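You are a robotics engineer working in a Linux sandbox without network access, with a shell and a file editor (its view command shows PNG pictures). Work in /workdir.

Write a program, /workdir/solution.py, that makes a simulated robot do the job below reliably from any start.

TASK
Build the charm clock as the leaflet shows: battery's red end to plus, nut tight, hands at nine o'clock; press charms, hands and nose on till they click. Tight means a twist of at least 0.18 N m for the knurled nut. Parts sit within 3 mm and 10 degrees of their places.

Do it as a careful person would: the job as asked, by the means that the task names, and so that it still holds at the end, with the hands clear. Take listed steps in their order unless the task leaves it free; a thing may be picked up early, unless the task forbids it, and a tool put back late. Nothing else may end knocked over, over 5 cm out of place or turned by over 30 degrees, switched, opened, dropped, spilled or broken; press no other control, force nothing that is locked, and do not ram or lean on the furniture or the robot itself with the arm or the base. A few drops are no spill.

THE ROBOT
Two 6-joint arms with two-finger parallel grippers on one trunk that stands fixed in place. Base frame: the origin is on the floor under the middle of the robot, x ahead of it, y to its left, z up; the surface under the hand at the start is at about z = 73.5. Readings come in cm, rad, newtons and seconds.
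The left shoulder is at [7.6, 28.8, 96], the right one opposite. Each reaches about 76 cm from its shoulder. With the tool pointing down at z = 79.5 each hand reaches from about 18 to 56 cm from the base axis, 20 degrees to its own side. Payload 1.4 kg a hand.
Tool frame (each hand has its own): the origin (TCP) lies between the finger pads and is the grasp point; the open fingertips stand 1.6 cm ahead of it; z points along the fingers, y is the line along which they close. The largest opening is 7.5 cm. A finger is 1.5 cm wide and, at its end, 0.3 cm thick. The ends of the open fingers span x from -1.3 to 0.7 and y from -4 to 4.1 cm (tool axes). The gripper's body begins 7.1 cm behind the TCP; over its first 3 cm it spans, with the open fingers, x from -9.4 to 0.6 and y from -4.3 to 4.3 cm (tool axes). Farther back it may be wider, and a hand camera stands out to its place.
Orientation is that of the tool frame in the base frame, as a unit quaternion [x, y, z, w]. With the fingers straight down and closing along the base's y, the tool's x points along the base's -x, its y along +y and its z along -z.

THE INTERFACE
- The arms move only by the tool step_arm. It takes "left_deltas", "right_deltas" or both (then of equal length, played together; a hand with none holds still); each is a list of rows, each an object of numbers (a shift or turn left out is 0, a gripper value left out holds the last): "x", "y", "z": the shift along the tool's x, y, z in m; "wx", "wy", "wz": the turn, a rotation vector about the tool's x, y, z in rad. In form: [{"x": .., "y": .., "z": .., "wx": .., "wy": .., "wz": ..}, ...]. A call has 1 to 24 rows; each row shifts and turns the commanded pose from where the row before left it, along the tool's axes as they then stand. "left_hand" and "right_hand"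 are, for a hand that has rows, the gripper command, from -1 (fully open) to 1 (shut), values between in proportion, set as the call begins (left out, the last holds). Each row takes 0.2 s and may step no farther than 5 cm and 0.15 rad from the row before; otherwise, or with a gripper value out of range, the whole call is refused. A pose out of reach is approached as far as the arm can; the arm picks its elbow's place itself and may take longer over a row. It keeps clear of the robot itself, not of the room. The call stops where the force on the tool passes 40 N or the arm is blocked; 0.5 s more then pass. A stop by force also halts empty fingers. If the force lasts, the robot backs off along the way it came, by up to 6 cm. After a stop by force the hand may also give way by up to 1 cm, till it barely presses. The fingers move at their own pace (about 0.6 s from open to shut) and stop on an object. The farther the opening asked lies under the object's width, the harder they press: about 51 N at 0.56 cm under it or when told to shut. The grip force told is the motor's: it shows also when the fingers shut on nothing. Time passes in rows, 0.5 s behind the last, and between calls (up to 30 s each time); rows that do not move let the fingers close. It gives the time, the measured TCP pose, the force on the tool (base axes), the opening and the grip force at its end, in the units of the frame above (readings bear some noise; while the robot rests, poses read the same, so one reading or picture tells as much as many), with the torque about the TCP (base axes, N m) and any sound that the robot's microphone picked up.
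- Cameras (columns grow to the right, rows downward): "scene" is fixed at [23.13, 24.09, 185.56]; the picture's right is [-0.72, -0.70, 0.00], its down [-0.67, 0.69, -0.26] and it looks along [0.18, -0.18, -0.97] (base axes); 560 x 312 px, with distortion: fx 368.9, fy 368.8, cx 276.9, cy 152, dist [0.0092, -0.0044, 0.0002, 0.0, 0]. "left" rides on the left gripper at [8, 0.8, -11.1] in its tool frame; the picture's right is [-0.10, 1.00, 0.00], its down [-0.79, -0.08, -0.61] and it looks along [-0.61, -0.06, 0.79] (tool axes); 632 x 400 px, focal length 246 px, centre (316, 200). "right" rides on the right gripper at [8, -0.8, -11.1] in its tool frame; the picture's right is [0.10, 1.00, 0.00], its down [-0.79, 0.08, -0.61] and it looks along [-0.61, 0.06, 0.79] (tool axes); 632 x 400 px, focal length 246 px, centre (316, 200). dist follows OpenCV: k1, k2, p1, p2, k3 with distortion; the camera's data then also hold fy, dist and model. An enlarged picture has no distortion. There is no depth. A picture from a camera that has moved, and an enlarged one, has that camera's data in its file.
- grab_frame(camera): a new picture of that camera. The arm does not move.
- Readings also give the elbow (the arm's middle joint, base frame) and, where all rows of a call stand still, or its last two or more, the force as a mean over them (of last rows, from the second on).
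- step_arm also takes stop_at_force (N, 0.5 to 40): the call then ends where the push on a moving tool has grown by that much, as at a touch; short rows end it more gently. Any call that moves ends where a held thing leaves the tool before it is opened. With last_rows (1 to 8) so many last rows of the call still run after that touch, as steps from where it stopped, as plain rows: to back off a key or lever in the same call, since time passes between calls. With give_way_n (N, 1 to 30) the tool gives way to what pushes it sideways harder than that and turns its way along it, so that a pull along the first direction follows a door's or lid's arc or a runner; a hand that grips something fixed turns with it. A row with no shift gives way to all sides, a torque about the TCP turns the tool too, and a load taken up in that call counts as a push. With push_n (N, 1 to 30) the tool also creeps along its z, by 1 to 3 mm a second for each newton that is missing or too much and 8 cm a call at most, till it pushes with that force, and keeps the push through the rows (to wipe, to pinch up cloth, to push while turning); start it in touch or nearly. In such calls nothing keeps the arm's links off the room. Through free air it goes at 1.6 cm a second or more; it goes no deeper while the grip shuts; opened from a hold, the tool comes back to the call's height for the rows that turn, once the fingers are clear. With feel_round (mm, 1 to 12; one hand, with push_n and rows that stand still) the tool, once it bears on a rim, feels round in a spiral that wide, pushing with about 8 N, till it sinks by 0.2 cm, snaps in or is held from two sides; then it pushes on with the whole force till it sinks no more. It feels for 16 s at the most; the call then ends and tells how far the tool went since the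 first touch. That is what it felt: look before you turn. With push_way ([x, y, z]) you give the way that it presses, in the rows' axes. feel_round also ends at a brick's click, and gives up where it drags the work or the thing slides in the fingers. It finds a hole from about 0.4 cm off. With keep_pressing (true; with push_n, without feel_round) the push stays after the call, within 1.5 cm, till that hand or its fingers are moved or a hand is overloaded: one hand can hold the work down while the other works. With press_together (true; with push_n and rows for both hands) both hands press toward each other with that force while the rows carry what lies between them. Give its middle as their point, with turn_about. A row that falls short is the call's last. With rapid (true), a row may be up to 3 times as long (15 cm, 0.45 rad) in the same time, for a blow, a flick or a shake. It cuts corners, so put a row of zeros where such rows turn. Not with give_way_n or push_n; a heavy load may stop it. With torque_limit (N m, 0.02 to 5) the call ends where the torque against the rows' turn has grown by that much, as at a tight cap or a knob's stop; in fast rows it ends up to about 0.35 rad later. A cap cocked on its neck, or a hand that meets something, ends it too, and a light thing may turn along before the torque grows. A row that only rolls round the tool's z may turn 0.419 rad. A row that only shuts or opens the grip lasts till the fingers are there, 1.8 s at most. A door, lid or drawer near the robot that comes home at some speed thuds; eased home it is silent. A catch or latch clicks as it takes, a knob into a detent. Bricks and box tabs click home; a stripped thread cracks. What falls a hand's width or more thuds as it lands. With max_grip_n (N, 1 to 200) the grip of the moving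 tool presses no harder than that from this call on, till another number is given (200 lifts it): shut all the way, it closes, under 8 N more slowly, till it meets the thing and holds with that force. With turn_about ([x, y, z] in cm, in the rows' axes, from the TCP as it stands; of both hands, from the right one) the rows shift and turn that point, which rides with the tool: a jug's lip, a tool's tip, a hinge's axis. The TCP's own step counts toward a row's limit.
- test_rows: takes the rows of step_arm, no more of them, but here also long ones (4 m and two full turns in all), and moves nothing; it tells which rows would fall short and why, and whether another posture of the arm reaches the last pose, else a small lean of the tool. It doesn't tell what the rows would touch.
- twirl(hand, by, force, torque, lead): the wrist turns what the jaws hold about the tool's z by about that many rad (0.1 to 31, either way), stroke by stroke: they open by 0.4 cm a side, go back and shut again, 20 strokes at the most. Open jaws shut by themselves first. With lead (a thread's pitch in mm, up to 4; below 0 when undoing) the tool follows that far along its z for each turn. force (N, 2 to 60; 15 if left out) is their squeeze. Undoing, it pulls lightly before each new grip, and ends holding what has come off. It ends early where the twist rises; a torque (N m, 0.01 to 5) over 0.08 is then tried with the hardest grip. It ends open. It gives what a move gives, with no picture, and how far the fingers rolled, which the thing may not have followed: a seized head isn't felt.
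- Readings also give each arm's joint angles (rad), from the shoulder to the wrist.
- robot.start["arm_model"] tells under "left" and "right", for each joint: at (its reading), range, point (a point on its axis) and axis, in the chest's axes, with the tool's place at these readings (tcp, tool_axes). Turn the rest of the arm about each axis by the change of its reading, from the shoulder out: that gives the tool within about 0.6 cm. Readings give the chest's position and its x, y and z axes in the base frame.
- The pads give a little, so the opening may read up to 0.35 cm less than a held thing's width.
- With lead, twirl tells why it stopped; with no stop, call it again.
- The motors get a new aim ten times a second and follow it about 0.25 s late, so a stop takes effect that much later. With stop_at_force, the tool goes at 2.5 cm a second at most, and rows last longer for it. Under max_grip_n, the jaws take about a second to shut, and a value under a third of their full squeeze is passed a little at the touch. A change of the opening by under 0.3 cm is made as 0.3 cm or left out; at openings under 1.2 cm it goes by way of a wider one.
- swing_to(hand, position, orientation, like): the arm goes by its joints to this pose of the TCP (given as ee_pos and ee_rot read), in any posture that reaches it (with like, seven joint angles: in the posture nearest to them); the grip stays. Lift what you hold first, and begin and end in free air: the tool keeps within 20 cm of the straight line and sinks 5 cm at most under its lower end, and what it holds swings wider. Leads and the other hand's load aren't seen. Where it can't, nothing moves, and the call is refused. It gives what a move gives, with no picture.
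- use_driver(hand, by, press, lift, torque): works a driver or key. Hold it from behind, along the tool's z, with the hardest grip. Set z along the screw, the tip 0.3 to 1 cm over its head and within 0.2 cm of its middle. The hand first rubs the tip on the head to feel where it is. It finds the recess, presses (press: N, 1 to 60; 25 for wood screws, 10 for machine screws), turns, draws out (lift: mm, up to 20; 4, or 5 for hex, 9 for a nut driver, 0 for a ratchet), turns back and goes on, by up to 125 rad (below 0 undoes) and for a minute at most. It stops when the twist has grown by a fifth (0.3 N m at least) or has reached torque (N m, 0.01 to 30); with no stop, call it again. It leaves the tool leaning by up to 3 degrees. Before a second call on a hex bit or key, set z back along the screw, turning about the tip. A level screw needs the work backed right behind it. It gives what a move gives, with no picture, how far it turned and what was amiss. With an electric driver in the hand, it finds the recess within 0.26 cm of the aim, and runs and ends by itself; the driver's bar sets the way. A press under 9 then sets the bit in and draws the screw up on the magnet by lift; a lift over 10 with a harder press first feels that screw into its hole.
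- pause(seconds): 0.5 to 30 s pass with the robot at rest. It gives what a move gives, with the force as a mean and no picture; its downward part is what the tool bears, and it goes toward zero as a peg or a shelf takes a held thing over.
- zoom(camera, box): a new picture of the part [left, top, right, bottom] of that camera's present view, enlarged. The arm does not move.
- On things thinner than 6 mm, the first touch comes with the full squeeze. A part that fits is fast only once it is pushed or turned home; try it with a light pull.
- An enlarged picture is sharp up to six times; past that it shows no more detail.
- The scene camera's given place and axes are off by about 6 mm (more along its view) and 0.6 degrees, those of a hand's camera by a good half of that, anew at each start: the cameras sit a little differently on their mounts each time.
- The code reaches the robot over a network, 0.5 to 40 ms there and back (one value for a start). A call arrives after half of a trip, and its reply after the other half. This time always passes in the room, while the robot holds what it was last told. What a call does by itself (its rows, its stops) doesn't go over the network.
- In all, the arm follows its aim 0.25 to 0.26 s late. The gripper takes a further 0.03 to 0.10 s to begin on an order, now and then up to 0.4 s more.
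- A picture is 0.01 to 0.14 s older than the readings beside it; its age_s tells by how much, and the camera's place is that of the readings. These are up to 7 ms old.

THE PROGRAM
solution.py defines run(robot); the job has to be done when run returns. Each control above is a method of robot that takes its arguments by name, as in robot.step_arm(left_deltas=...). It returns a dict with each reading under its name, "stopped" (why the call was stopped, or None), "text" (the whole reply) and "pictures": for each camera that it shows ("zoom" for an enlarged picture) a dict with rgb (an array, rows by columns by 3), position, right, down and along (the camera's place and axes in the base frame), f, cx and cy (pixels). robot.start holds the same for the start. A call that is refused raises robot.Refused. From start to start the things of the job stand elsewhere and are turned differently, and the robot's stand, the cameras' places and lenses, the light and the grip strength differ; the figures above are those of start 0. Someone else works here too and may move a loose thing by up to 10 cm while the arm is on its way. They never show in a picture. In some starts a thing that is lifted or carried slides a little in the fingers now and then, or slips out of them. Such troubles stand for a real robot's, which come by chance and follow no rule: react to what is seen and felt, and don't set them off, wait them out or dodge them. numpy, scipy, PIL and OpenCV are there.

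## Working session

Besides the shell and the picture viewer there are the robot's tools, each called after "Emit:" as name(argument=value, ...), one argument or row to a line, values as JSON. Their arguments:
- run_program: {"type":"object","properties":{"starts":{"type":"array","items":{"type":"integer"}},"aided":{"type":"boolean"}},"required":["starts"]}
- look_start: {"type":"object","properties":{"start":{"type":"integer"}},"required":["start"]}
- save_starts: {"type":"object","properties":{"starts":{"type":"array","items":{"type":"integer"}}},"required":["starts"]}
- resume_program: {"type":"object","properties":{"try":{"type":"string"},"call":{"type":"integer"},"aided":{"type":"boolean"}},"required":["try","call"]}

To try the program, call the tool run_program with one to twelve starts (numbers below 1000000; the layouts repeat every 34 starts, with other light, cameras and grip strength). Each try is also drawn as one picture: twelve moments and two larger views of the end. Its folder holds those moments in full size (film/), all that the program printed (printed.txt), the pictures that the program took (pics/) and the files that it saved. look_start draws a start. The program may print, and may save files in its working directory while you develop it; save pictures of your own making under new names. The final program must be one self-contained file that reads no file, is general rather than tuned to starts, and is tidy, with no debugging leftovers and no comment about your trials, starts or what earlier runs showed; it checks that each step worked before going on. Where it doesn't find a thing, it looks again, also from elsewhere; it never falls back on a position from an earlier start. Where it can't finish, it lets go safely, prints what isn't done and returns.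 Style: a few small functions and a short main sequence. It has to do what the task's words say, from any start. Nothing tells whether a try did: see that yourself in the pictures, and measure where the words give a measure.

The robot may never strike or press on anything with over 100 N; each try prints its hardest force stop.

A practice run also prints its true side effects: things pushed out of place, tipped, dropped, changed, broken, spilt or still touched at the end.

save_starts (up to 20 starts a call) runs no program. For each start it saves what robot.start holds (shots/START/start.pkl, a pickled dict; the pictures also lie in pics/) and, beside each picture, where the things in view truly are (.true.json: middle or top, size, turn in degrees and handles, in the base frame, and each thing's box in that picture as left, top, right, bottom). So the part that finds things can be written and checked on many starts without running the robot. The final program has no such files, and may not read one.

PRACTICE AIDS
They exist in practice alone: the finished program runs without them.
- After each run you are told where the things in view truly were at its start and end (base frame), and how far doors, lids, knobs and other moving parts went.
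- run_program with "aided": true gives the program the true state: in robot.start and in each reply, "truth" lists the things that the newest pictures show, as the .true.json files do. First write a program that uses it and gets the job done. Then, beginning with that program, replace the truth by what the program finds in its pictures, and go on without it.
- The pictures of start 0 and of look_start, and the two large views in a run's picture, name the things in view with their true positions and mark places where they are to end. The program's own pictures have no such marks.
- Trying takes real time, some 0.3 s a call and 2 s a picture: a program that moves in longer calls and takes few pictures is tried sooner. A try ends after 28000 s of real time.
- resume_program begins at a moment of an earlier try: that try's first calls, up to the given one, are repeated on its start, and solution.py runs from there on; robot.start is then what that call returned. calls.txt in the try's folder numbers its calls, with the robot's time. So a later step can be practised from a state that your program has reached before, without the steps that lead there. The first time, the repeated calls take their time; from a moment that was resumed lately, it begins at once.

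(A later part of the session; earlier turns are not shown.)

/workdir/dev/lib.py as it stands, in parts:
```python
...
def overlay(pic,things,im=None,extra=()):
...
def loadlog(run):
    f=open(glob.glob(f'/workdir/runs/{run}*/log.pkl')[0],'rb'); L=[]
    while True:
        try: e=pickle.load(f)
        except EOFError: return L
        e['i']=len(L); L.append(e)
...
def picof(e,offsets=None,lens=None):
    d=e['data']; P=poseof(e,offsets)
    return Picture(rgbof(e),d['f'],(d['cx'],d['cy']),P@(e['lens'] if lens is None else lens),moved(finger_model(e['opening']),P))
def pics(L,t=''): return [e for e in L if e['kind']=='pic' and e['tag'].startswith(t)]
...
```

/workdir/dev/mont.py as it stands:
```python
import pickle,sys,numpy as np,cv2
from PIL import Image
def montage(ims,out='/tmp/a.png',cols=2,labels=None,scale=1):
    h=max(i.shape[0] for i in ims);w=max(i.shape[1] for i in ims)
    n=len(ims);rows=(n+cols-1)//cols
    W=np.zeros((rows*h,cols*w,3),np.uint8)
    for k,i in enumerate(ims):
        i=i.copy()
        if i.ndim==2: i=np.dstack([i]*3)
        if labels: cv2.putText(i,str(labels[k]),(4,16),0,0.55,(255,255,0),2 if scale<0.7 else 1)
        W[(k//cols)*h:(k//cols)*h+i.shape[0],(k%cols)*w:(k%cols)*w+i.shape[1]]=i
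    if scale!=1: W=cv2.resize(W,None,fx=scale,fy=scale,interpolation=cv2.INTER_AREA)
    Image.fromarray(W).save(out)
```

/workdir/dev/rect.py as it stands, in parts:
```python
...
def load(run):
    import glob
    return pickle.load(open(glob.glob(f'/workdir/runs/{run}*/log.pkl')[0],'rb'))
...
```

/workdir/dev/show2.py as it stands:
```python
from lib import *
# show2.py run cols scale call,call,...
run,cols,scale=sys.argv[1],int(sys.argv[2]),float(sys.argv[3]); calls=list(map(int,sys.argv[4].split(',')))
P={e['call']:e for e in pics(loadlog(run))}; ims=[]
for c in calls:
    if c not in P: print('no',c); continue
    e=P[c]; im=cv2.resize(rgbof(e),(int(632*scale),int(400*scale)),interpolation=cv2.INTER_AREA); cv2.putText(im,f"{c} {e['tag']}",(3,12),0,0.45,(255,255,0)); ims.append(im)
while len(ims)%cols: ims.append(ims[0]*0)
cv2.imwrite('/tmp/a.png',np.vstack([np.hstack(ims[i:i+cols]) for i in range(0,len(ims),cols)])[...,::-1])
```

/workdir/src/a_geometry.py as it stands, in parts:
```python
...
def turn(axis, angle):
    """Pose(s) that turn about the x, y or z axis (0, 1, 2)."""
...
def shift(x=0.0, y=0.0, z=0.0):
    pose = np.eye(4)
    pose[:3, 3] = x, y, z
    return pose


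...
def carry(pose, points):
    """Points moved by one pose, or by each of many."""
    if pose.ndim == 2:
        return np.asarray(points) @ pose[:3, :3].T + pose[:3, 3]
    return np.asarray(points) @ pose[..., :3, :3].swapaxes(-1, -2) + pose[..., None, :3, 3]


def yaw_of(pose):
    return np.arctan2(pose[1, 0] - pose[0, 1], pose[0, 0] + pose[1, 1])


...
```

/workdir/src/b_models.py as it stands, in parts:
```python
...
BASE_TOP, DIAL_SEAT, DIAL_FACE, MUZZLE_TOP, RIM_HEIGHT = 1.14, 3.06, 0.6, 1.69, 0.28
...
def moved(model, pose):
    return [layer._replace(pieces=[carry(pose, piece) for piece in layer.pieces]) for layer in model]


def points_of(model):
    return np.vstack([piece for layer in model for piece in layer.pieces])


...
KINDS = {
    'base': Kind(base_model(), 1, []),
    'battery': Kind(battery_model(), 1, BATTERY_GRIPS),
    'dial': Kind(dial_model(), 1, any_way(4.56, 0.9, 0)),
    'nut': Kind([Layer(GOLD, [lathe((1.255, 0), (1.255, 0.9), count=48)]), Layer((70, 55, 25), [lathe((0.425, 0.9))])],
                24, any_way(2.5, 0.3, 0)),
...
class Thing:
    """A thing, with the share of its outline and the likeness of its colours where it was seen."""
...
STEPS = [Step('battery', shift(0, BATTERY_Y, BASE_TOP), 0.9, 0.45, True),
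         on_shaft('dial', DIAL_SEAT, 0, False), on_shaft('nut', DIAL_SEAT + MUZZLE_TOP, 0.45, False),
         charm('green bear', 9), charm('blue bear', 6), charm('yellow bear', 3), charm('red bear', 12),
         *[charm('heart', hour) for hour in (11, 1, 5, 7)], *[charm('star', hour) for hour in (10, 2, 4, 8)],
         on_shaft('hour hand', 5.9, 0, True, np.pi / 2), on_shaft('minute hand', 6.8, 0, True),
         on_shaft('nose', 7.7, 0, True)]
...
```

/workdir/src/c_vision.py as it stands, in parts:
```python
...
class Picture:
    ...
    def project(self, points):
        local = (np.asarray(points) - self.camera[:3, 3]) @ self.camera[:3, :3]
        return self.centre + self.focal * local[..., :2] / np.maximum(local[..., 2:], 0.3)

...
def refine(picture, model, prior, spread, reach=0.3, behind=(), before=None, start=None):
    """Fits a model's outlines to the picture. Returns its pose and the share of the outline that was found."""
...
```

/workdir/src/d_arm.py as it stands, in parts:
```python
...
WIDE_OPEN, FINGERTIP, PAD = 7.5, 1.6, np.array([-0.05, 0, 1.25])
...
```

```bash
cd /workdir/runs; awk '/STEP 10 /{f=1} f' 028_start0/text.txt | grep -v "down \[" | cut -c1-140 | head -75
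```

```text
[733] STEP 10 heart
[733] route heart [ 46.95 -29.83] 0.02 right final pitch 0.0 width 2.35
[736] hover heart 0.81 0.3 [ 0.14  0.09 -0.  ] -0.06 z -0.03
[742] gripped 1.05 2.35 [0.04 0.2  0.14]
[743] held heart [0.26, 0.06, 0.24, 0.12] [-0.16  0.2   0.04 -0.02 -0.01 -0.26] 1.05
[743]    grasp error [ 0.17 -0.2  -0.21]
[748] gripped 1.04 2.35 [-0.06  0.08  0.12]
[749] held heart [0.19, 0.05, 0.28, 0.17] [ 0.08 -0.03 -0.02 -0.   -0.    0.89] 1.04
[749]    grasp error [-0.09  0.08 -0.05]
[752] clock 0.94 [-0.15 -0.05 -0.12  0.01 -0.12 -0.19] z -0.11
[753] held heart [0.08, 0.05, 0.08, 0.08] [ 0.08  0.02 -0.01  0.    0.    2.4 ] 1.04
[754]    near [-4.4  1.9 13.4  0.7  0.6  0.3] F [0.3, 0.9, 0.2] 
[760]    touch [-3.4  3.2  2.   0.5  0.8 -0.4] F [1.9, 0.3, 5.3] 
[762]    press 8 [-3.3  2.9  0.5  0.5  0.7 -0.5] F [0.1, -0.3, 8.7] 
[763]    press 16 [-3.1  2.6 -1.5  0.3  0.5 -0.5] F [2.2, 0.6, 20.8] 
[764]    press 22 [-2.7  2.  -3.5  0.2  0.4 -0.6] F [1.5, 2.2, 18.2] 
[767] clock 0.95 [ 0.03  0.    0.18  0.09 -0.04  0.06] z 0.07
[768] held heart [0.06, 0.12, 0.07, 0.09] [ 0.11  0.05 -0.01  0.01  0.    1.61] 1.04
[769]    near [-1.2  0.8  6.6  0.1  0.2 -0. ] F [1.7, 2.1, 0.0] 
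[771]    touch [-0.4 -0.8  0.2 -0.1  0.2 -0. ] F [0.3, 0.5, 4.2] 
[773]    press 8 [ 0.1 -1.1 -1.  -0.2  0.1  0.1] F [-0.6, -1.1, 5.3] 
[774]    press 16 [-0.4 -1.1 -3.2 -0.3  0.1  0.2] F [1.6, 0.4, 18.4] 
[775]    press 22 [-0.3 -1.3 -4.7 -0.3  0.1  0.2] F [3.0, 1.6, 25.2] 
[778] clock 0.96 [ 0.01  0.03 -0.03 -0.04 -0.02 -0.04] z 0.04
[779] held heart [0.03, 0.14, 0.03, 0.05] [ -0.13   0.27   0.03  -0.19  -0.36 -15.46] 1.04
[780]    near [ 1.3 -1.   3.5  0.1 -0.2 -0.1] F [0.2, 0.9, 0.5] 
[783]    touch [-0.9 -0.1  0.1 -0.   0.1  0.2] F [0.8, 1.0, 6.1] 
[785]    press 8 [-0.7 -0.5 -1.3 -0.   0.1  0. ] F [-0.2, -0.5, 12.0] 
[786]    press 16 [-0.8 -1.2 -3.3 -0.1  0.2 -0.3] F [0.8, 0.4, 14.9] 
[787]    press 22 [ 0.  -2.5 -5.7 -0.6 -0.1 -0.3] F [3.0, 1.4, 25.2] 
[790] clock 0.95 [ 0.01 -0.03  0.04  0.07 -0.03  0.15] z 0.08
[791] held heart [0.05, 0.12, 0.07, 0.04] [ 0.12  0.04 -0.01 -0.04  0.03 -0.54] 1.04
[792]    near [ 0.7  0.2  1.7  0.  -0.  -0.2] F [1.8, 1.6, 0.2] 
[795]    touch [-0.6  1.5  1.2  0.1  0.2  0.3] F [1.7, 1.5, 1.9] 
[797]    press 8 [0.4 0.2 0.1 0.1 0.3 0.3] F [-0.8, -0.9, 4.3] 
[798]    press 16 [ 0.1  0.5 -2.2  0.1  0.3  0.3] F [1.0, 3.0, 10.1] 
[799]    press 22 [ 0.2  0.2 -3.7 -0.2  0.   0.3] F [1.6, 1.3, 14.4] 
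[802] clock 0.96 [ 0.   -0.02 -0.07 -0.11  0.05  0.03] z 0.02
[803] held heart [0.13, 0.11, 0.14, 0.13] [ 0.18  0.09 -0.01 -0.03  0.03 -2.21] 1.04
[804]    near [ 0.3 -0.5  1.9  0.2  0.  -0.3] F [2.0, 1.5, 0.9] 
[807]    touch [-1.4  0.7  0.5  0.1  0.2  0.4] F [-0.2, -1.2, 4.9] 
[809]    press 8 [-1.5 -0.  -1.1 -0.1  0.3  0.5] F [-0.3, -0.3, 7.5] 
[810]    press 16 [-1.9  0.  -2.9 -0.2  0.3  0.5] F [1.1, 0.9, 12.6] 
[811]    press 22 [-1.2 -0.6 -5.  -0.2  0.3  0.5] F [0.8, 1.1, 16.6] 
[814] clock 0.95 [ 0.02 -0.04  0.04 -0.03 -0.04  0.07] z 0.06
[815] held heart [0.05, 0.14, 0.03, 0.08] [ 0.11  0.05 -0.01  0.    0.    1.26] 1.04
[816]    near [ 0.9  0.   2.1  0.1 -0.4 -0.2] F [1.3, 1.7, 0.3] 
[819]    touch [-0.3  0.5  0.2  0.2  0.  -0. ] F [-0.9, -0.6, 4.7] 
[821]    press 8 [-0.3  0.2 -0.7  0.1  0.1  0.1] F [-0.8, -1.2, 7.4] 
[822]    press 16 [-0.7  0.  -2.7  0.   0.2  0. ] F [3.0, 2.1, 20.1] 
[823]    press 22 [-1.  -0.8 -4.5 -0.4  0.1 -0. ] F [-0.1, -0.8, 14.3] 
[825] TROUBLE the heart does not go on
[829] held heart [0.15, 0.03, 0.26, 0.14] [ 0.26  0.16 -0.03  0.39 -0.12  0.69] 1.04
[830] put [ 0.08 -0.28  0.05] [1.3, -0.7, 2.4]
[836] clock 0.9 [ 0.02  0.13 -0.1   0.09  0.16  0.03] z -0.04
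[836] route heart [30.08  5.72] 0.02 left final pitch 0.0 width 2.35
[838] hover heart 0.13 0.08 [0.51 0.25 0.01] 168.53 z 0.01
[863] route heart [29.45  5.46] 0.02 left final pitch 0.0 width 2.35
[865] hover heart 0.22 0.26 [ 0.54 -0.18  0.11] -97.45 z 0.08
[890] route heart [29.47  5.46] 0.02 left final pitch 0.0 width 2.35
[892] hover heart 0.19 0.27 [ 0.85 -0.22  0.14] 44.55 z 0.1
[917] route heart [29.78  5.74] 0.02 left final pitch 0.0 width 2.35
[920] hover heart 0.29 0.17 [-0.35  0.1   0.06] 7.45 z 0.01
[945] route heart [29.84  5.75] 0.02 left final pitch 0.0 width 2.35
[947] hover heart 0.21 0.06 [ 0.08  0.46 -0.01] 132.56 z -0.07
[972] route heart [29.82  5.78] 0.02 left final pitch 0.0 width 2.35
[975] hover heart 0.3 0.16 [-0.38  0.06  0.06] 6.14 z 0.01
[1000] route heart [29.48  5.52] 0.02 left final pitch 0.0 width 2.35
[1002] hover heart 0.14 0.12 [ 1.21  0.57 -0.03] 79.61 z -0.03
[1027] route heart [29.47  5.47] 0.02 left final pitch 0.0 width 2.35
[1029] hover heart 0.22 0.12 [0.41 0.85 0.09] -138.01 z 0.09
[1054] route heart [29.84  5.73] 0.02 left final pitch 0.0 width 2.35
[1056] hover heart 0.19 0.05 [0.05 0.48 0.03] 132.4 z -0.02
[1081] route heart [29.52  5.47] 0.02 left final pitch 0.0 width 2.35
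[1083] hover heart 0.22 0.26 [ 0.43 -0.13  0.11] -100.0 z 0.12
```

```bash
cd /workdir/dev; python show2.py 028_start0 3 0.6 736,743,749,753,761,838; python - <<'E'
from lib import *
L=loadlog('028_start0')
for e in L:
    if 733<=e['call']<=743 and e['kind']=='step':
        P=e['pose']; print(e['call'],len(e['rows']),e['options'],(P@np.r_[PAD,1])[:3],round(np.degrees(yaw_of(P@turn(1,np.pi))),1),e['opening'],e['reply']['right_contact_force'])
E
```

```text
734 24 {'right_hand': -0.15999999999999992} [ 47.24 -29.73  78.82] 72.3 4.34 [0.0, 0.8, 0.3]
735 1 {'right_hand': -0.15999999999999992} [ 47.23 -29.73  78.81] 72.3 4.34 [0.0, -0.1, 1.3]
737 3 {'right_hand': 0.026666666666666616} [ 46.92 -29.93  75.37] 73.0 3.64 [0.8, -0.4, 0.3]
738 4 {} [ 47.12 -30.16  74.57] 72.4 3.64 [-1.1, 0.1, 1.1]
739 4 {} [ 47.03 -29.89  74.12] 72.7 3.64 [-0.7, -1.3, 0.6]
740 4 {} [ 46.93 -29.8   74.18] 72.7 3.64 [0.0, -0.2, -0.5]
741 4 {} [ 46.79 -29.83  74.2 ] 72.8 3.64 [1.6, -0.7, -1.0]
742 3 {'right_hand': 1.0} [ 46.79 -29.87  74.23] 73.1 1.05 [1.7, 0.2, -0.1]
```

View /tmp/a.png

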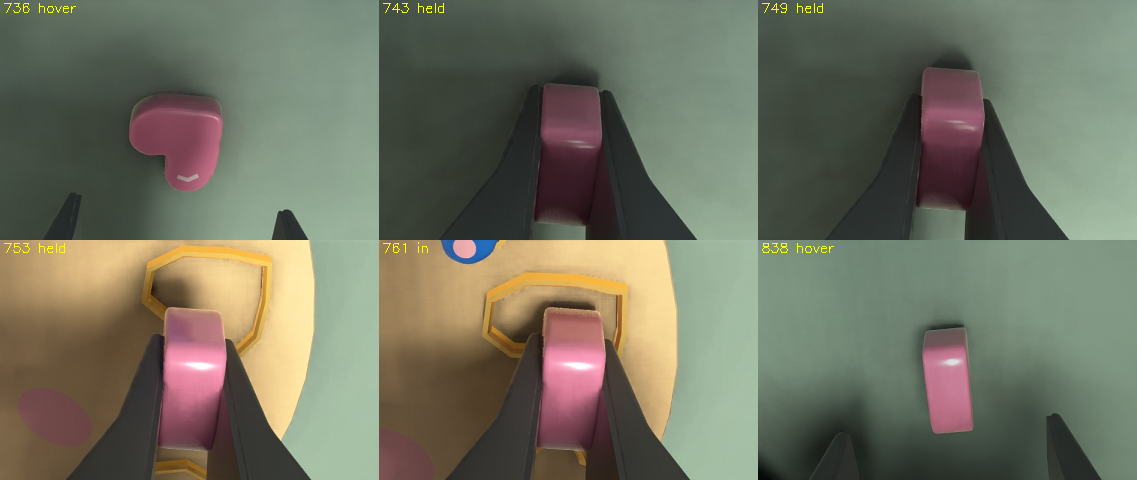

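```bash
cd /workdir/runs; for r in 028_start0 028_start3 028_start17; do echo == $r; awk '/route/{n=$3; p=$(NF-2); a=($0~/left/)?"L":"R"} /gripped/{g=$0} /grasp error/{ if (n=="heart"|| n=="star" || n=="nose") print n,a,p,g,"|",substr($0,index($0,"error")+5)}' $r/text.txt | cut -c1-130 | head -32; done
```

```text
== 028_start0
heart R 24.0 [650] gripped 2.32 2.35 [-0.05  0.12  0.1 ] |  [0.14 0.19 0.03]
heart R 12.0 [676] gripped 2.32 2.35 [ 0.02 -0.08  0.02] |  [ 0.2   0.15 -0.02]
heart R 0.0 [701] gripped 2.34 2.35 [ 0.09 -0.1   0.01] |  [-0.16  0.22  0.03]
heart R 0.0 [742] gripped 1.05 2.35 [0.04 0.2  0.14] |  [ 0.17 -0.2  -0.21]
heart R 0.0 [748] gripped 1.04 2.35 [-0.06  0.08  0.12] |  [-0.09  0.08 -0.05]
== 028_start3
heart L 6.0 [515] gripped 2.34 2.35 [0.11 0.11 0.13] |  [ 0.26  0.11 -0.05]
heart L 18.0 [541] gripped 2.32 2.35 [-0.21 -0.13 -0.03] |  [ 0.03  0.39 -0.11]
heart R 0.0 [566] gripped 2.34 2.35 [ 0.11 -0.    0.07] |  [-0.22  0.17 -0.17]
heart R 0.0 [573] gripped 2.34 2.35 [0.01 0.07 0.07] |  [-0.19  0.19 -0.02]
heart L 0.0 [672] gripped 2.34 2.35 [-0.13 -0.01  0.01] |  [-0.01  0.36 -0.17]
heart L 0.0 [680] gripped 2.35 2.35 [ 0.22 -0.09  0.18] |  [-0.32  0.05 -0.23]
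heart L 0.0 [688] gripped 2.34 2.35 [-0.02  0.02  0.01] |  [-0.19  0.17 -0.04]
heart R -18.0 [739] gripped 2.34 2.35 [-0.18  0.05  0.03] |  [-0.12  0.3   0.04]
heart L 0.0 [755] gripped 2.34 2.35 [ 0.13 -0.    0.12] |  [-0.2   0.17 -0.13]
star L 0.0 [777] gripped 2.74 2.85 [-0.03 -0.05  0.12] |  [-0.12 -0.04 -0.15]
star R 18.0 [817] gripped 2.74 2.85 [ 0.04 -0.1   0.03] |  [0.   0.01 0.01]
star R 0.0 [839] gripped 2.74 2.85 [ 0.12 -0.08 -0.03] |  [-0.11 -0.02  0.05]
star R 0.0 [875] gripped 2.74 2.85 [ 0.12 -0.04  0.05] |  [-0.12 -0.03 -0.04]
star L 0.0 [892] gripped 2.74 2.85 [ 0.08  0.13 -0.04] |  [ 0.18  0.07 -0.06]
nose R 24.0 [1019] gripped 1.62 1.74 [-0.03  0.06 -0.04] |  [0.   0.04 0.13]
nose L 0.0 [1102] gripped 1.62 1.74 [-0.13  0.11 -0.07] |  [-0.2   0.05 -0.05]
== 028_start17
nose L 51.0 [91] gripped 1.6 1.74 [ 0.03  0.1  -0.03] |  [-0.21  0.18 -0.04]
heart L 30.0 [686] gripped 2.31 2.35 [-0.57 -0.42 -0.35] |  [-0.13  0.23  0.24]
heart R 0.0 [706] gripped 2.33 2.35 [ 0.02 -0.28  0.25] |  [-0.1   0.25 -0.31]
heart R 0.0 [714] gripped 2.31 2.35 [-0.08  0.2  -0.14] |  [-0.12  0.26  0.17]
heart R 0.0 [722] gripped 2.33 2.35 [ 0.01  0.15 -0.06] |  [-0.17  0.2   0.08]
heart L 18.0 [740] gripped 2.31 2.35 [-0.08 -0.23 -0.22] |  [-0.1   0.2   0.12]
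heart R 30.0 [790] gripped 2.31 2.35 [ 0.05  0.07 -0.01] |  [0.19 0.1  0.  ]
heart R 0.0 [818] gripped 1.05 2.35 [-0.2  -0.2   0.18] |  [ 0.15  0.15 -0.18]
heart R 0.0 [919] gripped 2.33 2.35 [-0.1   0.14  0.06] |  [-0.08  0.3  -0.16]
heart R 0.0 [924] gripped 2.33 2.35 [-0.   -0.03 -0.06] |  [-0.2   0.19  0.12]
```

```bash
cd /workdir/runs; awk '/STEP 7 /{f=1} /STEP 8 /{f=0} f' 028_start0/text.txt | cut -c1-150 | head -30; echo; awk '/STEP 9 /{f=1} /STEP 10 /{f=0} f' 028_start3/text.txt | grep -v -E "down \[|near \[" | cut -c1-130 | head -64
```

```text
[636] STEP 7 heart
[636] route heart [30.68 -4.19] 0.82 right final pitch 24.0 width 2.35
[638] hover heart 0.87 0.33 [ 0.22  0.17 -0.  ] -0.19 z -0.03
[641]    >> stopped in row 1 (right hand): the force on the tool passed its limit at 40 N (the readings are from after the stop); the commanded pose i
[641] gripped 0.0 2.35 [-0.27 -0.06 -0.3 ]
[643] route heart [30.89 -4.02] 0.82 right final pitch 24.0 width 2.35
[645] hover heart 0.84 0.35 [-1.07  1.67  0.03] 22.27 z 0.0
[645] route heart [29.8  -2.34] 0.82 right final pitch 24.0 width 2.35
[647] hover heart 0.93 0.33 [ 0.12 -0.04 -0.02] 0.65 z -0.01
[650] gripped 2.32 2.35 [-0.05  0.12  0.1 ]
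[651] held heart [0.89] [-0.18 -0.16 -0.07 -0.36 -0.17  0.87] 2.32
[651]    grasp error [0.14 0.19 0.03]
[654] clock 0.14 [-0.09  0.12 -0.33 -0.28  0.04 -0.  ] z 0.02
[656] clock 0.97 [ 0.49 -0.96 -0.34 -0.19  0.25 -0.15] z 0.01
[657] held heart [0.71] [-0.08  0.06 -0.06 -0.37  0.36  1.09] 2.32
[658]    near [ 0.9 -0.5  3.7 -0.6 -0.1  0.1] F [2.5, 1.1, 0.1] 
[659]    down [ 0.2 -0.5  0.5 -0.   0.1 -0.3] F [-0.5, -0.1, 4.4] 
[660]    touch [ 0.7 -1.  -0.9 -0.2 -0.1 -0.3] F [-0.9, -1.9, 3.9] 
[662]    press 8 [ 0.6 -2.1 -3.  -0.1  0.1 -0.3] F [1.0, -0.2, 10.7] 
[663]    press 16 [ 1.9 -5.  -6.6 -0.9 -0.4 -0.3] F [0.2, 0.1, 15.1] 
[664]    >> stopped in row 7 (right hand): the arm was blocked; the commanded pose is now the measured one
[664]    press 22 [ 0.  -1.9 -1.3 -0.   0.1 -0.3] F [-1.9, -2.7, 5.0] snap
[668] clock 0.97 [ 0.02 -0.05  0.07  0.01 -0.01  0.27] z 0.08
[669] truth [([53.1, 3.4, 77.8], [77.2, 78.3], -94.0, 0)] [53.21  3.41 77.26] -93.56
[669] SNAP heart

[559] STEP 9 heart
[559] route heart [ 47.29 -24.09] 0.02 right final pitch 0.0 width 2.35
[562] hover heart 0.71 0.4 [ 0.3  -0.25 -0.07] 1.37 z -0.04
[566] gripped 2.34 2.35 [ 0.11 -0.    0.07]
[567] held heart [0.77] [ 0.12 -0.26  0.09  0.08 -0.03 -0.29] 2.34
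[567]    grasp error [-0.22  0.17 -0.17]
[573] gripped 2.34 2.35 [0.01 0.07 0.07]
[574] held heart [0.7] [ 0.16 -0.22 -0.04  0.03  0.04 -1.38] 2.34
[574]    grasp error [-0.19  0.19 -0.02]
[577] clock 0.93 [ 0.02 -0.03 -0.23 -0.25  0.28  0.43] z -0.11
[578] held heart [0.53, 0.51, 0.53, 0.53] [-0.02 -0.02  0.02  0.01  0.06  0.17] 2.34
[583]    touch [0.4 1.8 4.1 0.5 0.2 0.1] F [-0.2, -2.0, 4.9] 
[585]    press 8 [0.7 1.1 3.2 0.4 0.  0.1] F [-0.9, -1.6, 10.6] 
[586]    press 16 [ 1.4  0.8  1.7  0.2 -0.4  0.3] F [-0.8, -1.3, 18.0] 
[587]    press 22 [ 1.5 -0.3  0.4  0.1 -0.6  0.3] F [-0.6, -1.4, 24.1] 
[590] clock 0.91 [-0.07 -0.05  0.08  0.1   0.03 -0.1 ] z -0.03
[591] held heart [0.5, 0.49, 0.5, 0.5] [-0.   -0.01  0.03  0.08 -0.1   0.16] 2.34
[596]    touch [-0.6  0.8  3.2  0.3  0.2  0. ] F [-0.1, 0.5, 9.5] 
[598]    press 8 [-0.1  0.4  2.1  0.2  0.1  0.1] F [0.5, 0.2, 13.9] 
[599]    press 16 [ 0.4 -0.6  0.4  0.3 -0.2  0.3] F [0.0, -1.4, 20.4] 
[600]    press 22 [ 2.  -2.3 -2.  -0.1 -0.5  0.4] F [1.2, -0.1, 26.1] 
[603] clock 0.92 [-0.01 -0.    0.01 -0.05 -0.07 -0.09] z -0.02
[604] held heart [0.49, 0.48, 0.49, 0.49] [-0.   -0.01  0.02  0.08 -0.09 -0.17] 2.34
[609]    touch [ 0.7 -0.9  2.8 -0.  -0.   0.1] F [-0.5, -2.2, 9.3] 
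[611]    press 8 [ 1.1 -1.   1.8 -0.1 -0.1  0.2] F [0.1, -2.3, 13.9] 
[612]    press 16 [ 1.7 -1.6  0.1 -0.2 -0.3  0.2] F [-0.6, -2.5, 21.4] 
[613]    press 22 [ 3.4 -3.7 -2.6 -0.6 -0.7  0.3] F [-0.2, -1.3, 26.8] 
[616] clock 0.92 [-0.02 -0.03 -0.03  0.04 -0.   -0.01] z -0.04
[617] held heart [0.52, 0.5, 0.51, 0.5] [ 0.01  0.01 -0.02  0.05 -0.04  0.13] 2.34
[622]    touch [ 0.3 -0.5  3.4 -0.1 -0.   0.1] F [0.9, 0.3, 7.5] 
[624]    press 8 [ 1.  -0.9  2.4 -0.1 -0.4  0.1] F [0.0, -1.3, 12.4] 
[625]    press 16 [ 1.6 -1.6  0.7 -0.2 -0.5  0.2] F [0.0, -0.7, 20.3] 
[626]    press 22 [ 3.1 -3.6 -1.8 -0.6 -0.9  0.2] F [0.4, -1.4, 25.3] 
[629] clock 0.93 [ 0.    0.03  0.01  0.02  0.   -0.04] z -0.04
[630] held heart [0.39, 0.24, 0.41, 0.25] [-0.02  0.    0.    0.06 -0.04  0.39] 2.34
[635]    touch [-0.3  1.3  3.5  0.5  0.3  0.1] F [-0.3, -2.8, 4.5] 
[637]    press 8 [0.1 1.3 2.5 0.6 0.  0.1] F [1.5, 0.0, 11.8] 
[638]    press 16 [ 0.5 -0.   0.9  0.4 -0.2  0.3] F [-0.1, -1.6, 18.5] 
[639]    press 22 [ 2.  -1.8 -1.4  0.1 -0.5  0.3] F [0.2, -1.3, 24.3] 
[642] clock 0.92 [ 0.   -0.    0.   -0.07  0.05 -0.19] z -0.03
[643] held heart [0.42, 0.43, 0.43, 0.31] [ 0.01 -0.01  0.02  0.09 -0.07 -0.2 ] 2.34
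[648]    touch [ 0.6  0.   3.3  0.1  0.2 -0.1] F [1.1, 0.6, 9.4] 
[650]    press 8 [ 0.8 -0.6  2.2 -0.1 -0.1 -0. ] F [-1.4, -2.3, 11.5] 
[651]    press 16 [ 1.4 -1.1  0.5 -0.  -0.2 -0.1] F [0.7, 0.0, 21.9] 
[652]    press 22 [ 3.2 -2.7 -1.9 -0.6 -0.7 -0.1] F [0.5, 0.3, 25.5] 
[654] TROUBLE the heart does not go on
[658] held heart [0.78] [-0.    0.    0.01  0.16 -0.19 -0.28] 2.34
[659] put [ 0.14 -0.21  0.08] [0.1, -0.2, 2.8]
[664] clock 0.92 [-0.09  0.07  0.01  0.17 -0.06 -0.18] z -0.02
[664] route heart [28.14  3.79] 0.02 left final pitch 0.0 width 2.35
[666] hover heart 0.62 0.4 [ 0.04 -0.23  0.03] -0.66 z 0.03
[672] gripped 2.34 2.35 [-0.13 -0.01  0.01]
[673] held heart [0.66] [ 0.11 -0.27  0.14  0.11 -0.22  0.54] 2.34
[673]    grasp error [-0.01  0.36 -0.17]
[680] gripped 2.35 2.35 [ 0.22 -0.09  0.18]
[681] held heart [0.73] [ 0.17 -0.2   0.04  0.11 -0.09  0.06] 2.35
[681]    grasp error [-0.32  0.05 -0.23]
[688] gripped 2.34 2.35 [-0.02  0.02  0.01]
[689] held heart [0.87] [ 0.22 -0.15 -0.03  0.04 -0.04 -1.41] 2.34
[689]    grasp error [-0.19  0.17 -0.04]
[692] clock 0.91 [ 0.11 -0.1  -0.07 -0.17 -0.29  0.14] z -0.09
[693] held heart [0.66] [ 0.01  0.01 -0.04 -0.08  0.08  0.2 ] 2.34
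[697]    touch [-2.   1.7  4.1  0.4  0.2  0.1] F [1.3, 0.5, 10.8] 
[699]    press 8 [-2.1  1.4  3.2  0.3  0.4  0.2] F [0.1, 1.4, 14.3] 
```

```bash
cd /workdir/dev; python show2.py 028_start3 3 0.66 578,584,597,610,623,649,698,710,722; awk '/STEP 9 /{f=1} /STEP 10 /{f=0} f' ../runs/028_start3/text.txt | grep -v -E "down \[|near \[" | cut -c1-130 | tail -16
```

```text
no 710
no 722
[700]    press 16 [-2.   1.1  2.2  0.3  0.4  0.1] F [1.0, 1.4, 22.6] 
[701]    press 22 [-3.3 -0.5  0.3  0.   0.6  0.1] F [1.9, -0.5, 27.5] 
[704] clock 0.91 [-0.01  0.05  0.1   0.02  0.06 -0.16] z 0.01
[705] held heart [0.45, 0.43, 0.43, 0.25] [-0.01  0.01 -0.01 -0.   -0.02 -0.14] 2.34
[710]    touch [-0.9  1.7  3.3  0.6  0.1  0. ] F [0.5, 1.6, 7.2] 
[712]    press 8 [-0.8  1.4  2.8  0.7  0.1  0. ] F [-0.1, 0.8, 11.5] 
[713]    press 16 [-0.6  1.   1.7  0.6  0.2  0.3] F [-0.1, 1.5, 18.7] 
[714]    press 22 [-0.6  0.8  0.9  0.6  0.2  0.3] F [0.7, 1.6, 25.3] 
[717] clock 0.92 [ 0.07  0.01 -0.   -0.04  0.02  0.32] z 0.01
[718] held heart [0.45, 0.47, 0.45, 0.36] [-0.   -0.    0.    0.05 -0.04 -0.09] 2.34
[723]    touch [-0.4 -0.3  0.8 -0.   0.1  0. ] F [-0.3, -0.9, 9.3] 
[725]    press 8 [-0.2 -0.6  0.3 -0.   0.   0. ] F [0.6, -0.9, 14.9] 
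[726]    press 16 [-0.2 -0.6 -1.9  0.  -0.   0. ] F [-1.2, 1.2, 21.7] snap
[730] clock 0.92 [0.03 0.03 0.01 0.1  0.02 0.45] z 0.01
[731] truth [([37.8, 5.3, 77.8], [77.2, 78.3], -93.0, 0)] [37.63  5.22 77.19] -92.3
[731] SNAP heart
```

View /tmp/a.png

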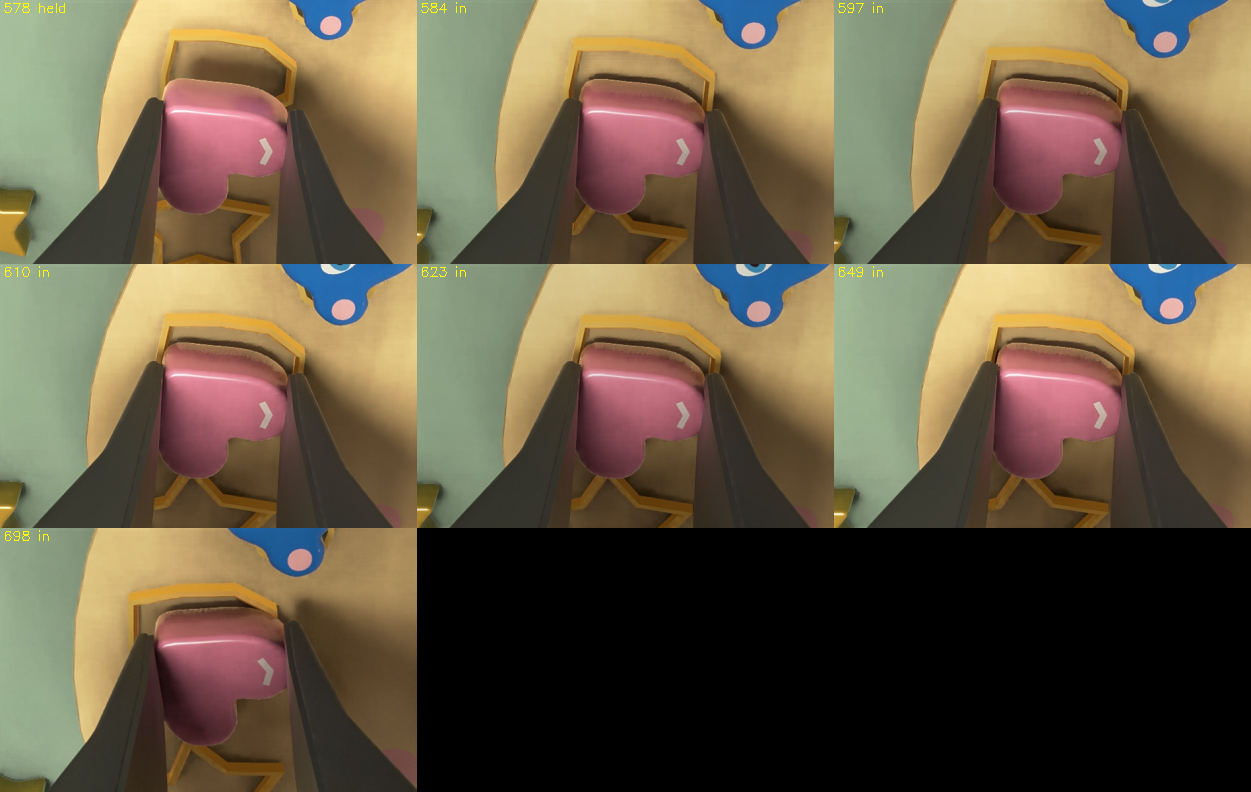

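```bash
cd /workdir/dev; cat > u2.py <<'E'
from lib import *
L=loadlog('028_start3'); P={e['call']:e for e in pics(L)}
for c in (578,584,591,597,610,623,636,649,698,711,724,731):
    T=P[c]['truth'] or []
    d=[t for t in T if 'dial' in t['name']]; h=[t for t in T if 'heart' in t['name']]
    h=[t for t in h if norm(np.subtract(t['centre'][:2],[37.8,5.3]))<2]
    print(c,P[c]['tag'],[(t['centre'],t['yaw']) for t in d],[(t['centre'],t['yaw'],t['tilt']) for t in h])
import re
S=pickle.load(open('../runs/028_start3/state_559.pkl','rb'))
base=S['bench']['base'][2]
ims=[]
for c0,c1 in((577,578),(603,604),(616,617),(692,693)):
    e0,e1=P[c0],P[c1]; p0,p1=picof(e0),picof(e1)
    dial=moved(KINDS['dial'].model,shift(z=DIAL_SEAT))
    pose,sh=refine(p0,dial,base,(0.6,0.6,0.25,0.01,0.01,0.06),0.6)
    goal=pose@STEPS[9].place
    # held heart
    best=None
    for dz in(1.5,1.9):
        hp,s=refine(p1,KINDS['heart'].model,shift(z=dz)@goal,(0.5,0.5,0.4,0.015,0.015,0.15),0.5,moved(dial,pose))
        print(c1,s,(inv(goal)@hp)[:3,3])
        if best is None or s>best[0]: best=(s,hp)
    im=overlay(p1,[Thing('heart',best[1])])
    pts=points_of(KINDS['heart'].model); pts=pts[pts[:,2]<0.2]; pts[:,2]=0.28
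    for u in p1.project(carry(goal,pts)).astype(int): cv2.circle(im,tuple(map(int,u)),1,(0,255,0),-1)
    ims.append(im)
cv2.imwrite('/tmp/a.png',np.vstack([np.hstack(ims[:2]),np.hstack(ims[2:])])[...,::-1])
E
python u2.py
```

```text
578 held [([45.1, 9.2, 77.4], -92.0)] [([37.5, 5.4, 79.8], -92.0, 0)]
584 in [([45.1, 9.2, 77.4], -92.0)] [([38.1, 5.1, 78.0], -92.0, 0)]
591 held [([45.1, 9.3, 77.4], -92.0)] [([37.9, 5.1, 78.8], -92.0, 1)]
597 in [([45.1, 9.3, 77.4], -92.0)] [([38.0, 5.3, 78.0], -93.0, 0)]
610 in [([45.1, 9.3, 77.4], -92.0)] [([37.8, 5.2, 78.0], -92.0, 0)]
623 in [([45.1, 9.3, 77.4], -92.0)] [([37.8, 5.2, 78.0], -93.0, 0)]
636 in [([45.1, 9.3, 77.4], -92.0)] [([38.0, 5.3, 78.0], -93.0, 1)]
649 in [([45.1, 9.3, 77.4], -93.0)] [([37.8, 5.3, 78.0], -93.0, 0)]
698 in [([45.1, 9.3, 77.4], -93.0)] [([38.0, 5.6, 78.0], -93.0, 0)]
711 in [([45.1, 9.3, 77.4], -93.0)] [([38.0, 5.5, 78.0], -93.0, 0)]
724 in [([45.2, 9.3, 77.4], -92.0)] [([37.8, 5.4, 77.9], -93.0, 0)]
731 after [([45.2, 9.3, 77.4], -92.0)] [([37.8, 5.3, 77.8], -93.0, 0)]
578 0.344867467880249 [0.14 0.01 1.7 ]
578 0.5319665670394897 [-0.17 -0.3   2.22]
604 0.4860747754573822 [0.18 0.01 1.51]
604 0.4921271800994873 [ 0.16 -0.    1.53]
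617 0.5294114947319031 [0.26 0.08 1.53]
617 0.39654216170310974 [ 0.08 -0.1   1.83]
693 0.03369300439953804 [0.01 0.09 1.53]
693 0.6111697554588318 [ 0.47 -0.29  1.98]
```

View /tmp/a.png

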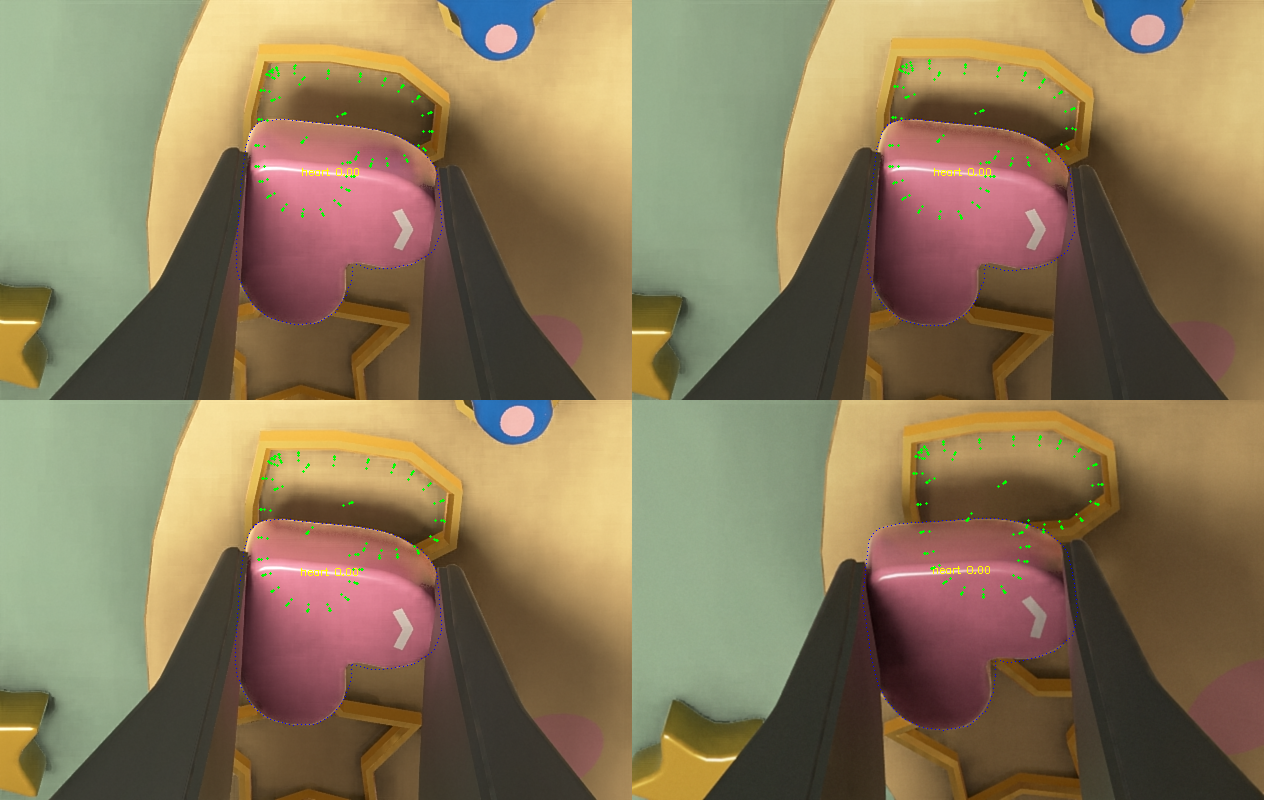

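```bash
cd /workdir/dev; cat > u2.py <<'E'
from lib import *
L=loadlog('028_start3'); P={e['call']:e for e in pics(L)}
S=pickle.load(open('../runs/028_start3/state_559.pkl','rb'))
base=S['bench']['base'][2]
ims=[]
for c0,c1 in((603,610),(616,623),(642,649),(717,724)):
    e0,e1=P[c0],P[c1]; p0,p1=picof(e0),picof(e1)
    dial=moved(KINDS['dial'].model,shift(z=DIAL_SEAT))
    pose,sh=refine(p0,dial,base,(0.6,0.6,0.25,0.01,0.01,0.06),0.6)
    goal=pose@STEPS[9].place
    pose1,s1=refine(p1,dial,pose,(0.6,0.6,0.05,0.001,0.001,0.002),0.4)
    print(c1,sh,s1,(inv(goal)@pose1@STEPS[9].place)[:3,3], e0['pose'][:3,3]-e1['pose'][:3,3], (e1['reading']-e0['reading'])*1000)
    im=p1.rgb.copy()
    pts=points_of(KINDS['heart'].model); pts=pts[pts[:,2]<0.2]; pts[:,2]=0.28
    for u in p1.project(carry(goal,pts)).astype(int): cv2.circle(im,tuple(map(int,u)),1,(0,255,0),-1)
    im=overlay(p1,[moved(dial,pose)],im)
    ims.append(im)
cv2.imwrite('/tmp/a.png',np.vstack([np.hstack(ims[:2]),np.hstack(ims[2:])])[...,::-1])
E
python u2.py
```

```text
610 0.8790755271911621 0.7021276354789734 [-0.2  -0.22 -0.  ] [ 0.09 -0.1   1.24] [  2.68  13.31  26.4  -44.11   1.59   0.89]
623 0.890623927116394 0.7446808218955994 [-0.17 -0.15 -0.  ] [ 0.1  -0.23  1.2 ] [  4.14  22.55   7.95 -28.87   3.38  -2.52]
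649 0.8738131523132324 0.7894737124443054 [-0.13 -0.16 -0.  ] [-0.11 -0.29  0.89] [  0.41  16.84   6.63 -31.96   7.6    2.27]
724 0.8910329341888428 0.988095223903656 [-0.12 -0.07 -0.  ] [-0.18 -0.04  1.59] [  0.    27.48  18.38 -49.08  11.27  11.11]
```

View /tmp/a.png

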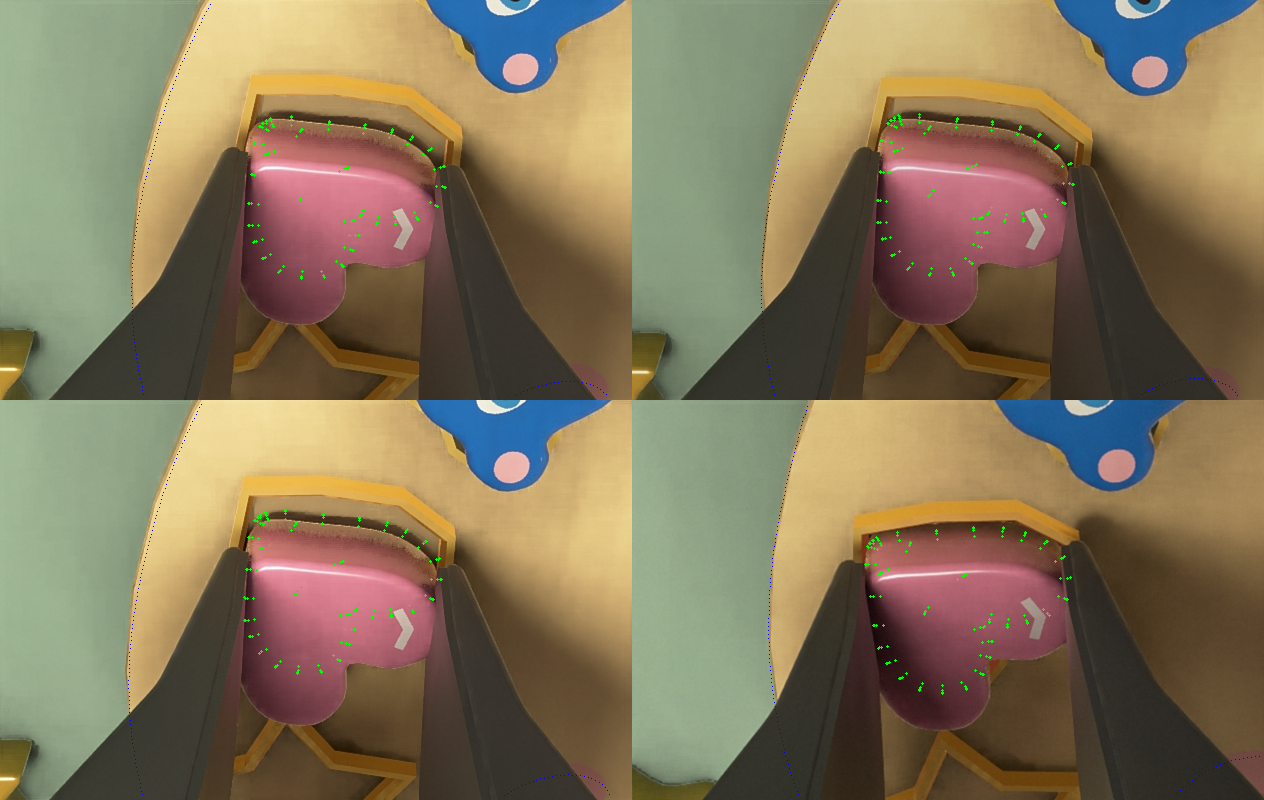

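```bash
cd /workdir/dev; cat > st.py <<'E'
from lib import *
L=loadlog(sys.argv[1]); lo,hi=int(sys.argv[2]),int(sys.argv[3])
for e in L:
    if lo<=e['call']<=hi and e['kind']=='step':
        P=e['pose']; s=e['side']; print(e['call'],s[0],len(e['rows']),{k[-4:]:round(v,2) for k,v in e['options'].items()},'tip',(P@np.r_[PAD,1])[:3],'q',e['reading'],'o',e['opening'],'F',e['reply'][s+'_contact_force'],e['reply'].get('heard') or '')
E
python st.py 028_start0 637 650; python st.py 028_start17 679 687; python show2.py 028_start0 3 0.5 638,645,647,654,656,661
```

```text
637 r 22 {'hand': -0.16} tip [32.21 -3.35 78.94] q [0.81 0.34 2.21 0.08 0.19 0.55] o 4.3 F [0.9, 0.5, 1.5] 
639 r 3 {'hand': 0.03} tip [30.68 -4.59 75.26] q [0.81 0.42 2.26 0.02 0.2  0.55] o 3.6 F [0.0, 0.1, 1.4] 
640 r 4 {} tip [30.74 -4.25 74.61] q [ 0.81  0.45  2.26 -0.02  0.21  0.55] o 3.6 F [-0.6, 0.0, 1.1] 
641 r 3 {'hand': 1.0} tip [30.91 -4.07 74.95] q [ 0.81  0.44  2.26 -0.02  0.21  0.55] o 0.0 F [-0.3, 0.4, 0.7] 
642 r 3 {'hand': 0.03} tip [30.99 -3.99 74.99] q [ 0.81  0.44  2.26 -0.02  0.21  0.55] o 3.7 F [0.6, -0.4, 0.3] 
643 r 6 {} tip [30.71 -4.3  78.42] q [0.81 0.34 2.21 0.15 0.21 0.55] o 3.7 F [-0.5, 0.0, -1.8] 
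644 r 11 {'hand': -0.16} tip [30.98 -4.04 79.12] q [0.81 0.32 2.22 0.14 0.21 0.55] o 4.3 F [0.2, 0.3, 0.5] 
646 r 11 {'hand': -0.16} tip [30.05 -2.89 78.5 ] q [0.84 0.39 2.12 0.28 0.3  0.89] o 4.3 F [0.4, 0.2, 0.3] 
648 r 3 {'hand': 0.03} tip [29.87 -2.57 75.49] q [0.84 0.48 2.14 0.18 0.32 0.92] o 3.7 F [-0.5, -0.2, 0.0] 
649 r 4 {} tip [29.76 -2.53 74.54] q [0.84 0.51 2.15 0.15 0.32 0.92] o 3.7 F [-0.3, 1.0, 0.8] 
650 r 3 {'hand': 1.0} tip [29.78 -2.5  74.5 ] q [0.84 0.51 2.15 0.14 0.32 0.92] o 2.32 F [0.2, 0.8, 0.4] 
679 l 17 {'hand': -0.16} tip [ 45.8  -14.68  79.84] q [-0.9   1.08  0.88  0.62  0.19  0.42] o 4.3 F [0.6, -0.4, 0.6] 
681 l 4 {'hand': 0.03} tip [ 44.95 -14.81  75.34] q [-0.91  1.15  0.92  0.55  0.2   0.43] o 3.59 F [0.9, 0.5, 0.9] 
682 l 4 {} tip [ 44.97 -14.72  74.09] q [-0.91  1.17  0.93  0.52  0.2   0.42] o 3.59 F [0.7, -0.5, 0.8] 
683 l 4 {} tip [ 45.02 -14.63  74.17] q [-0.91  1.17  0.93  0.52  0.2   0.42] o 3.59 F [1.1, -0.4, -1.0] 
684 l 4 {} tip [ 45.17 -14.47  74.24] q [-0.9   1.17  0.93  0.53  0.19  0.43] o 3.59 F [0.1, 1.1, -0.7] 
685 l 4 {} tip [ 45.28 -15.07  74.91] q [-0.91  1.17  0.91  0.53  0.19  0.42] o 3.59 F [-0.1, 0.5, -1.0] 
686 l 3 {'hand': 1.0} tip [ 45.36 -15.32  75.21] q [-0.91  1.16  0.92  0.52  0.2   0.42] o 2.31 F [2.0, -2.4, 0.1] 
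```

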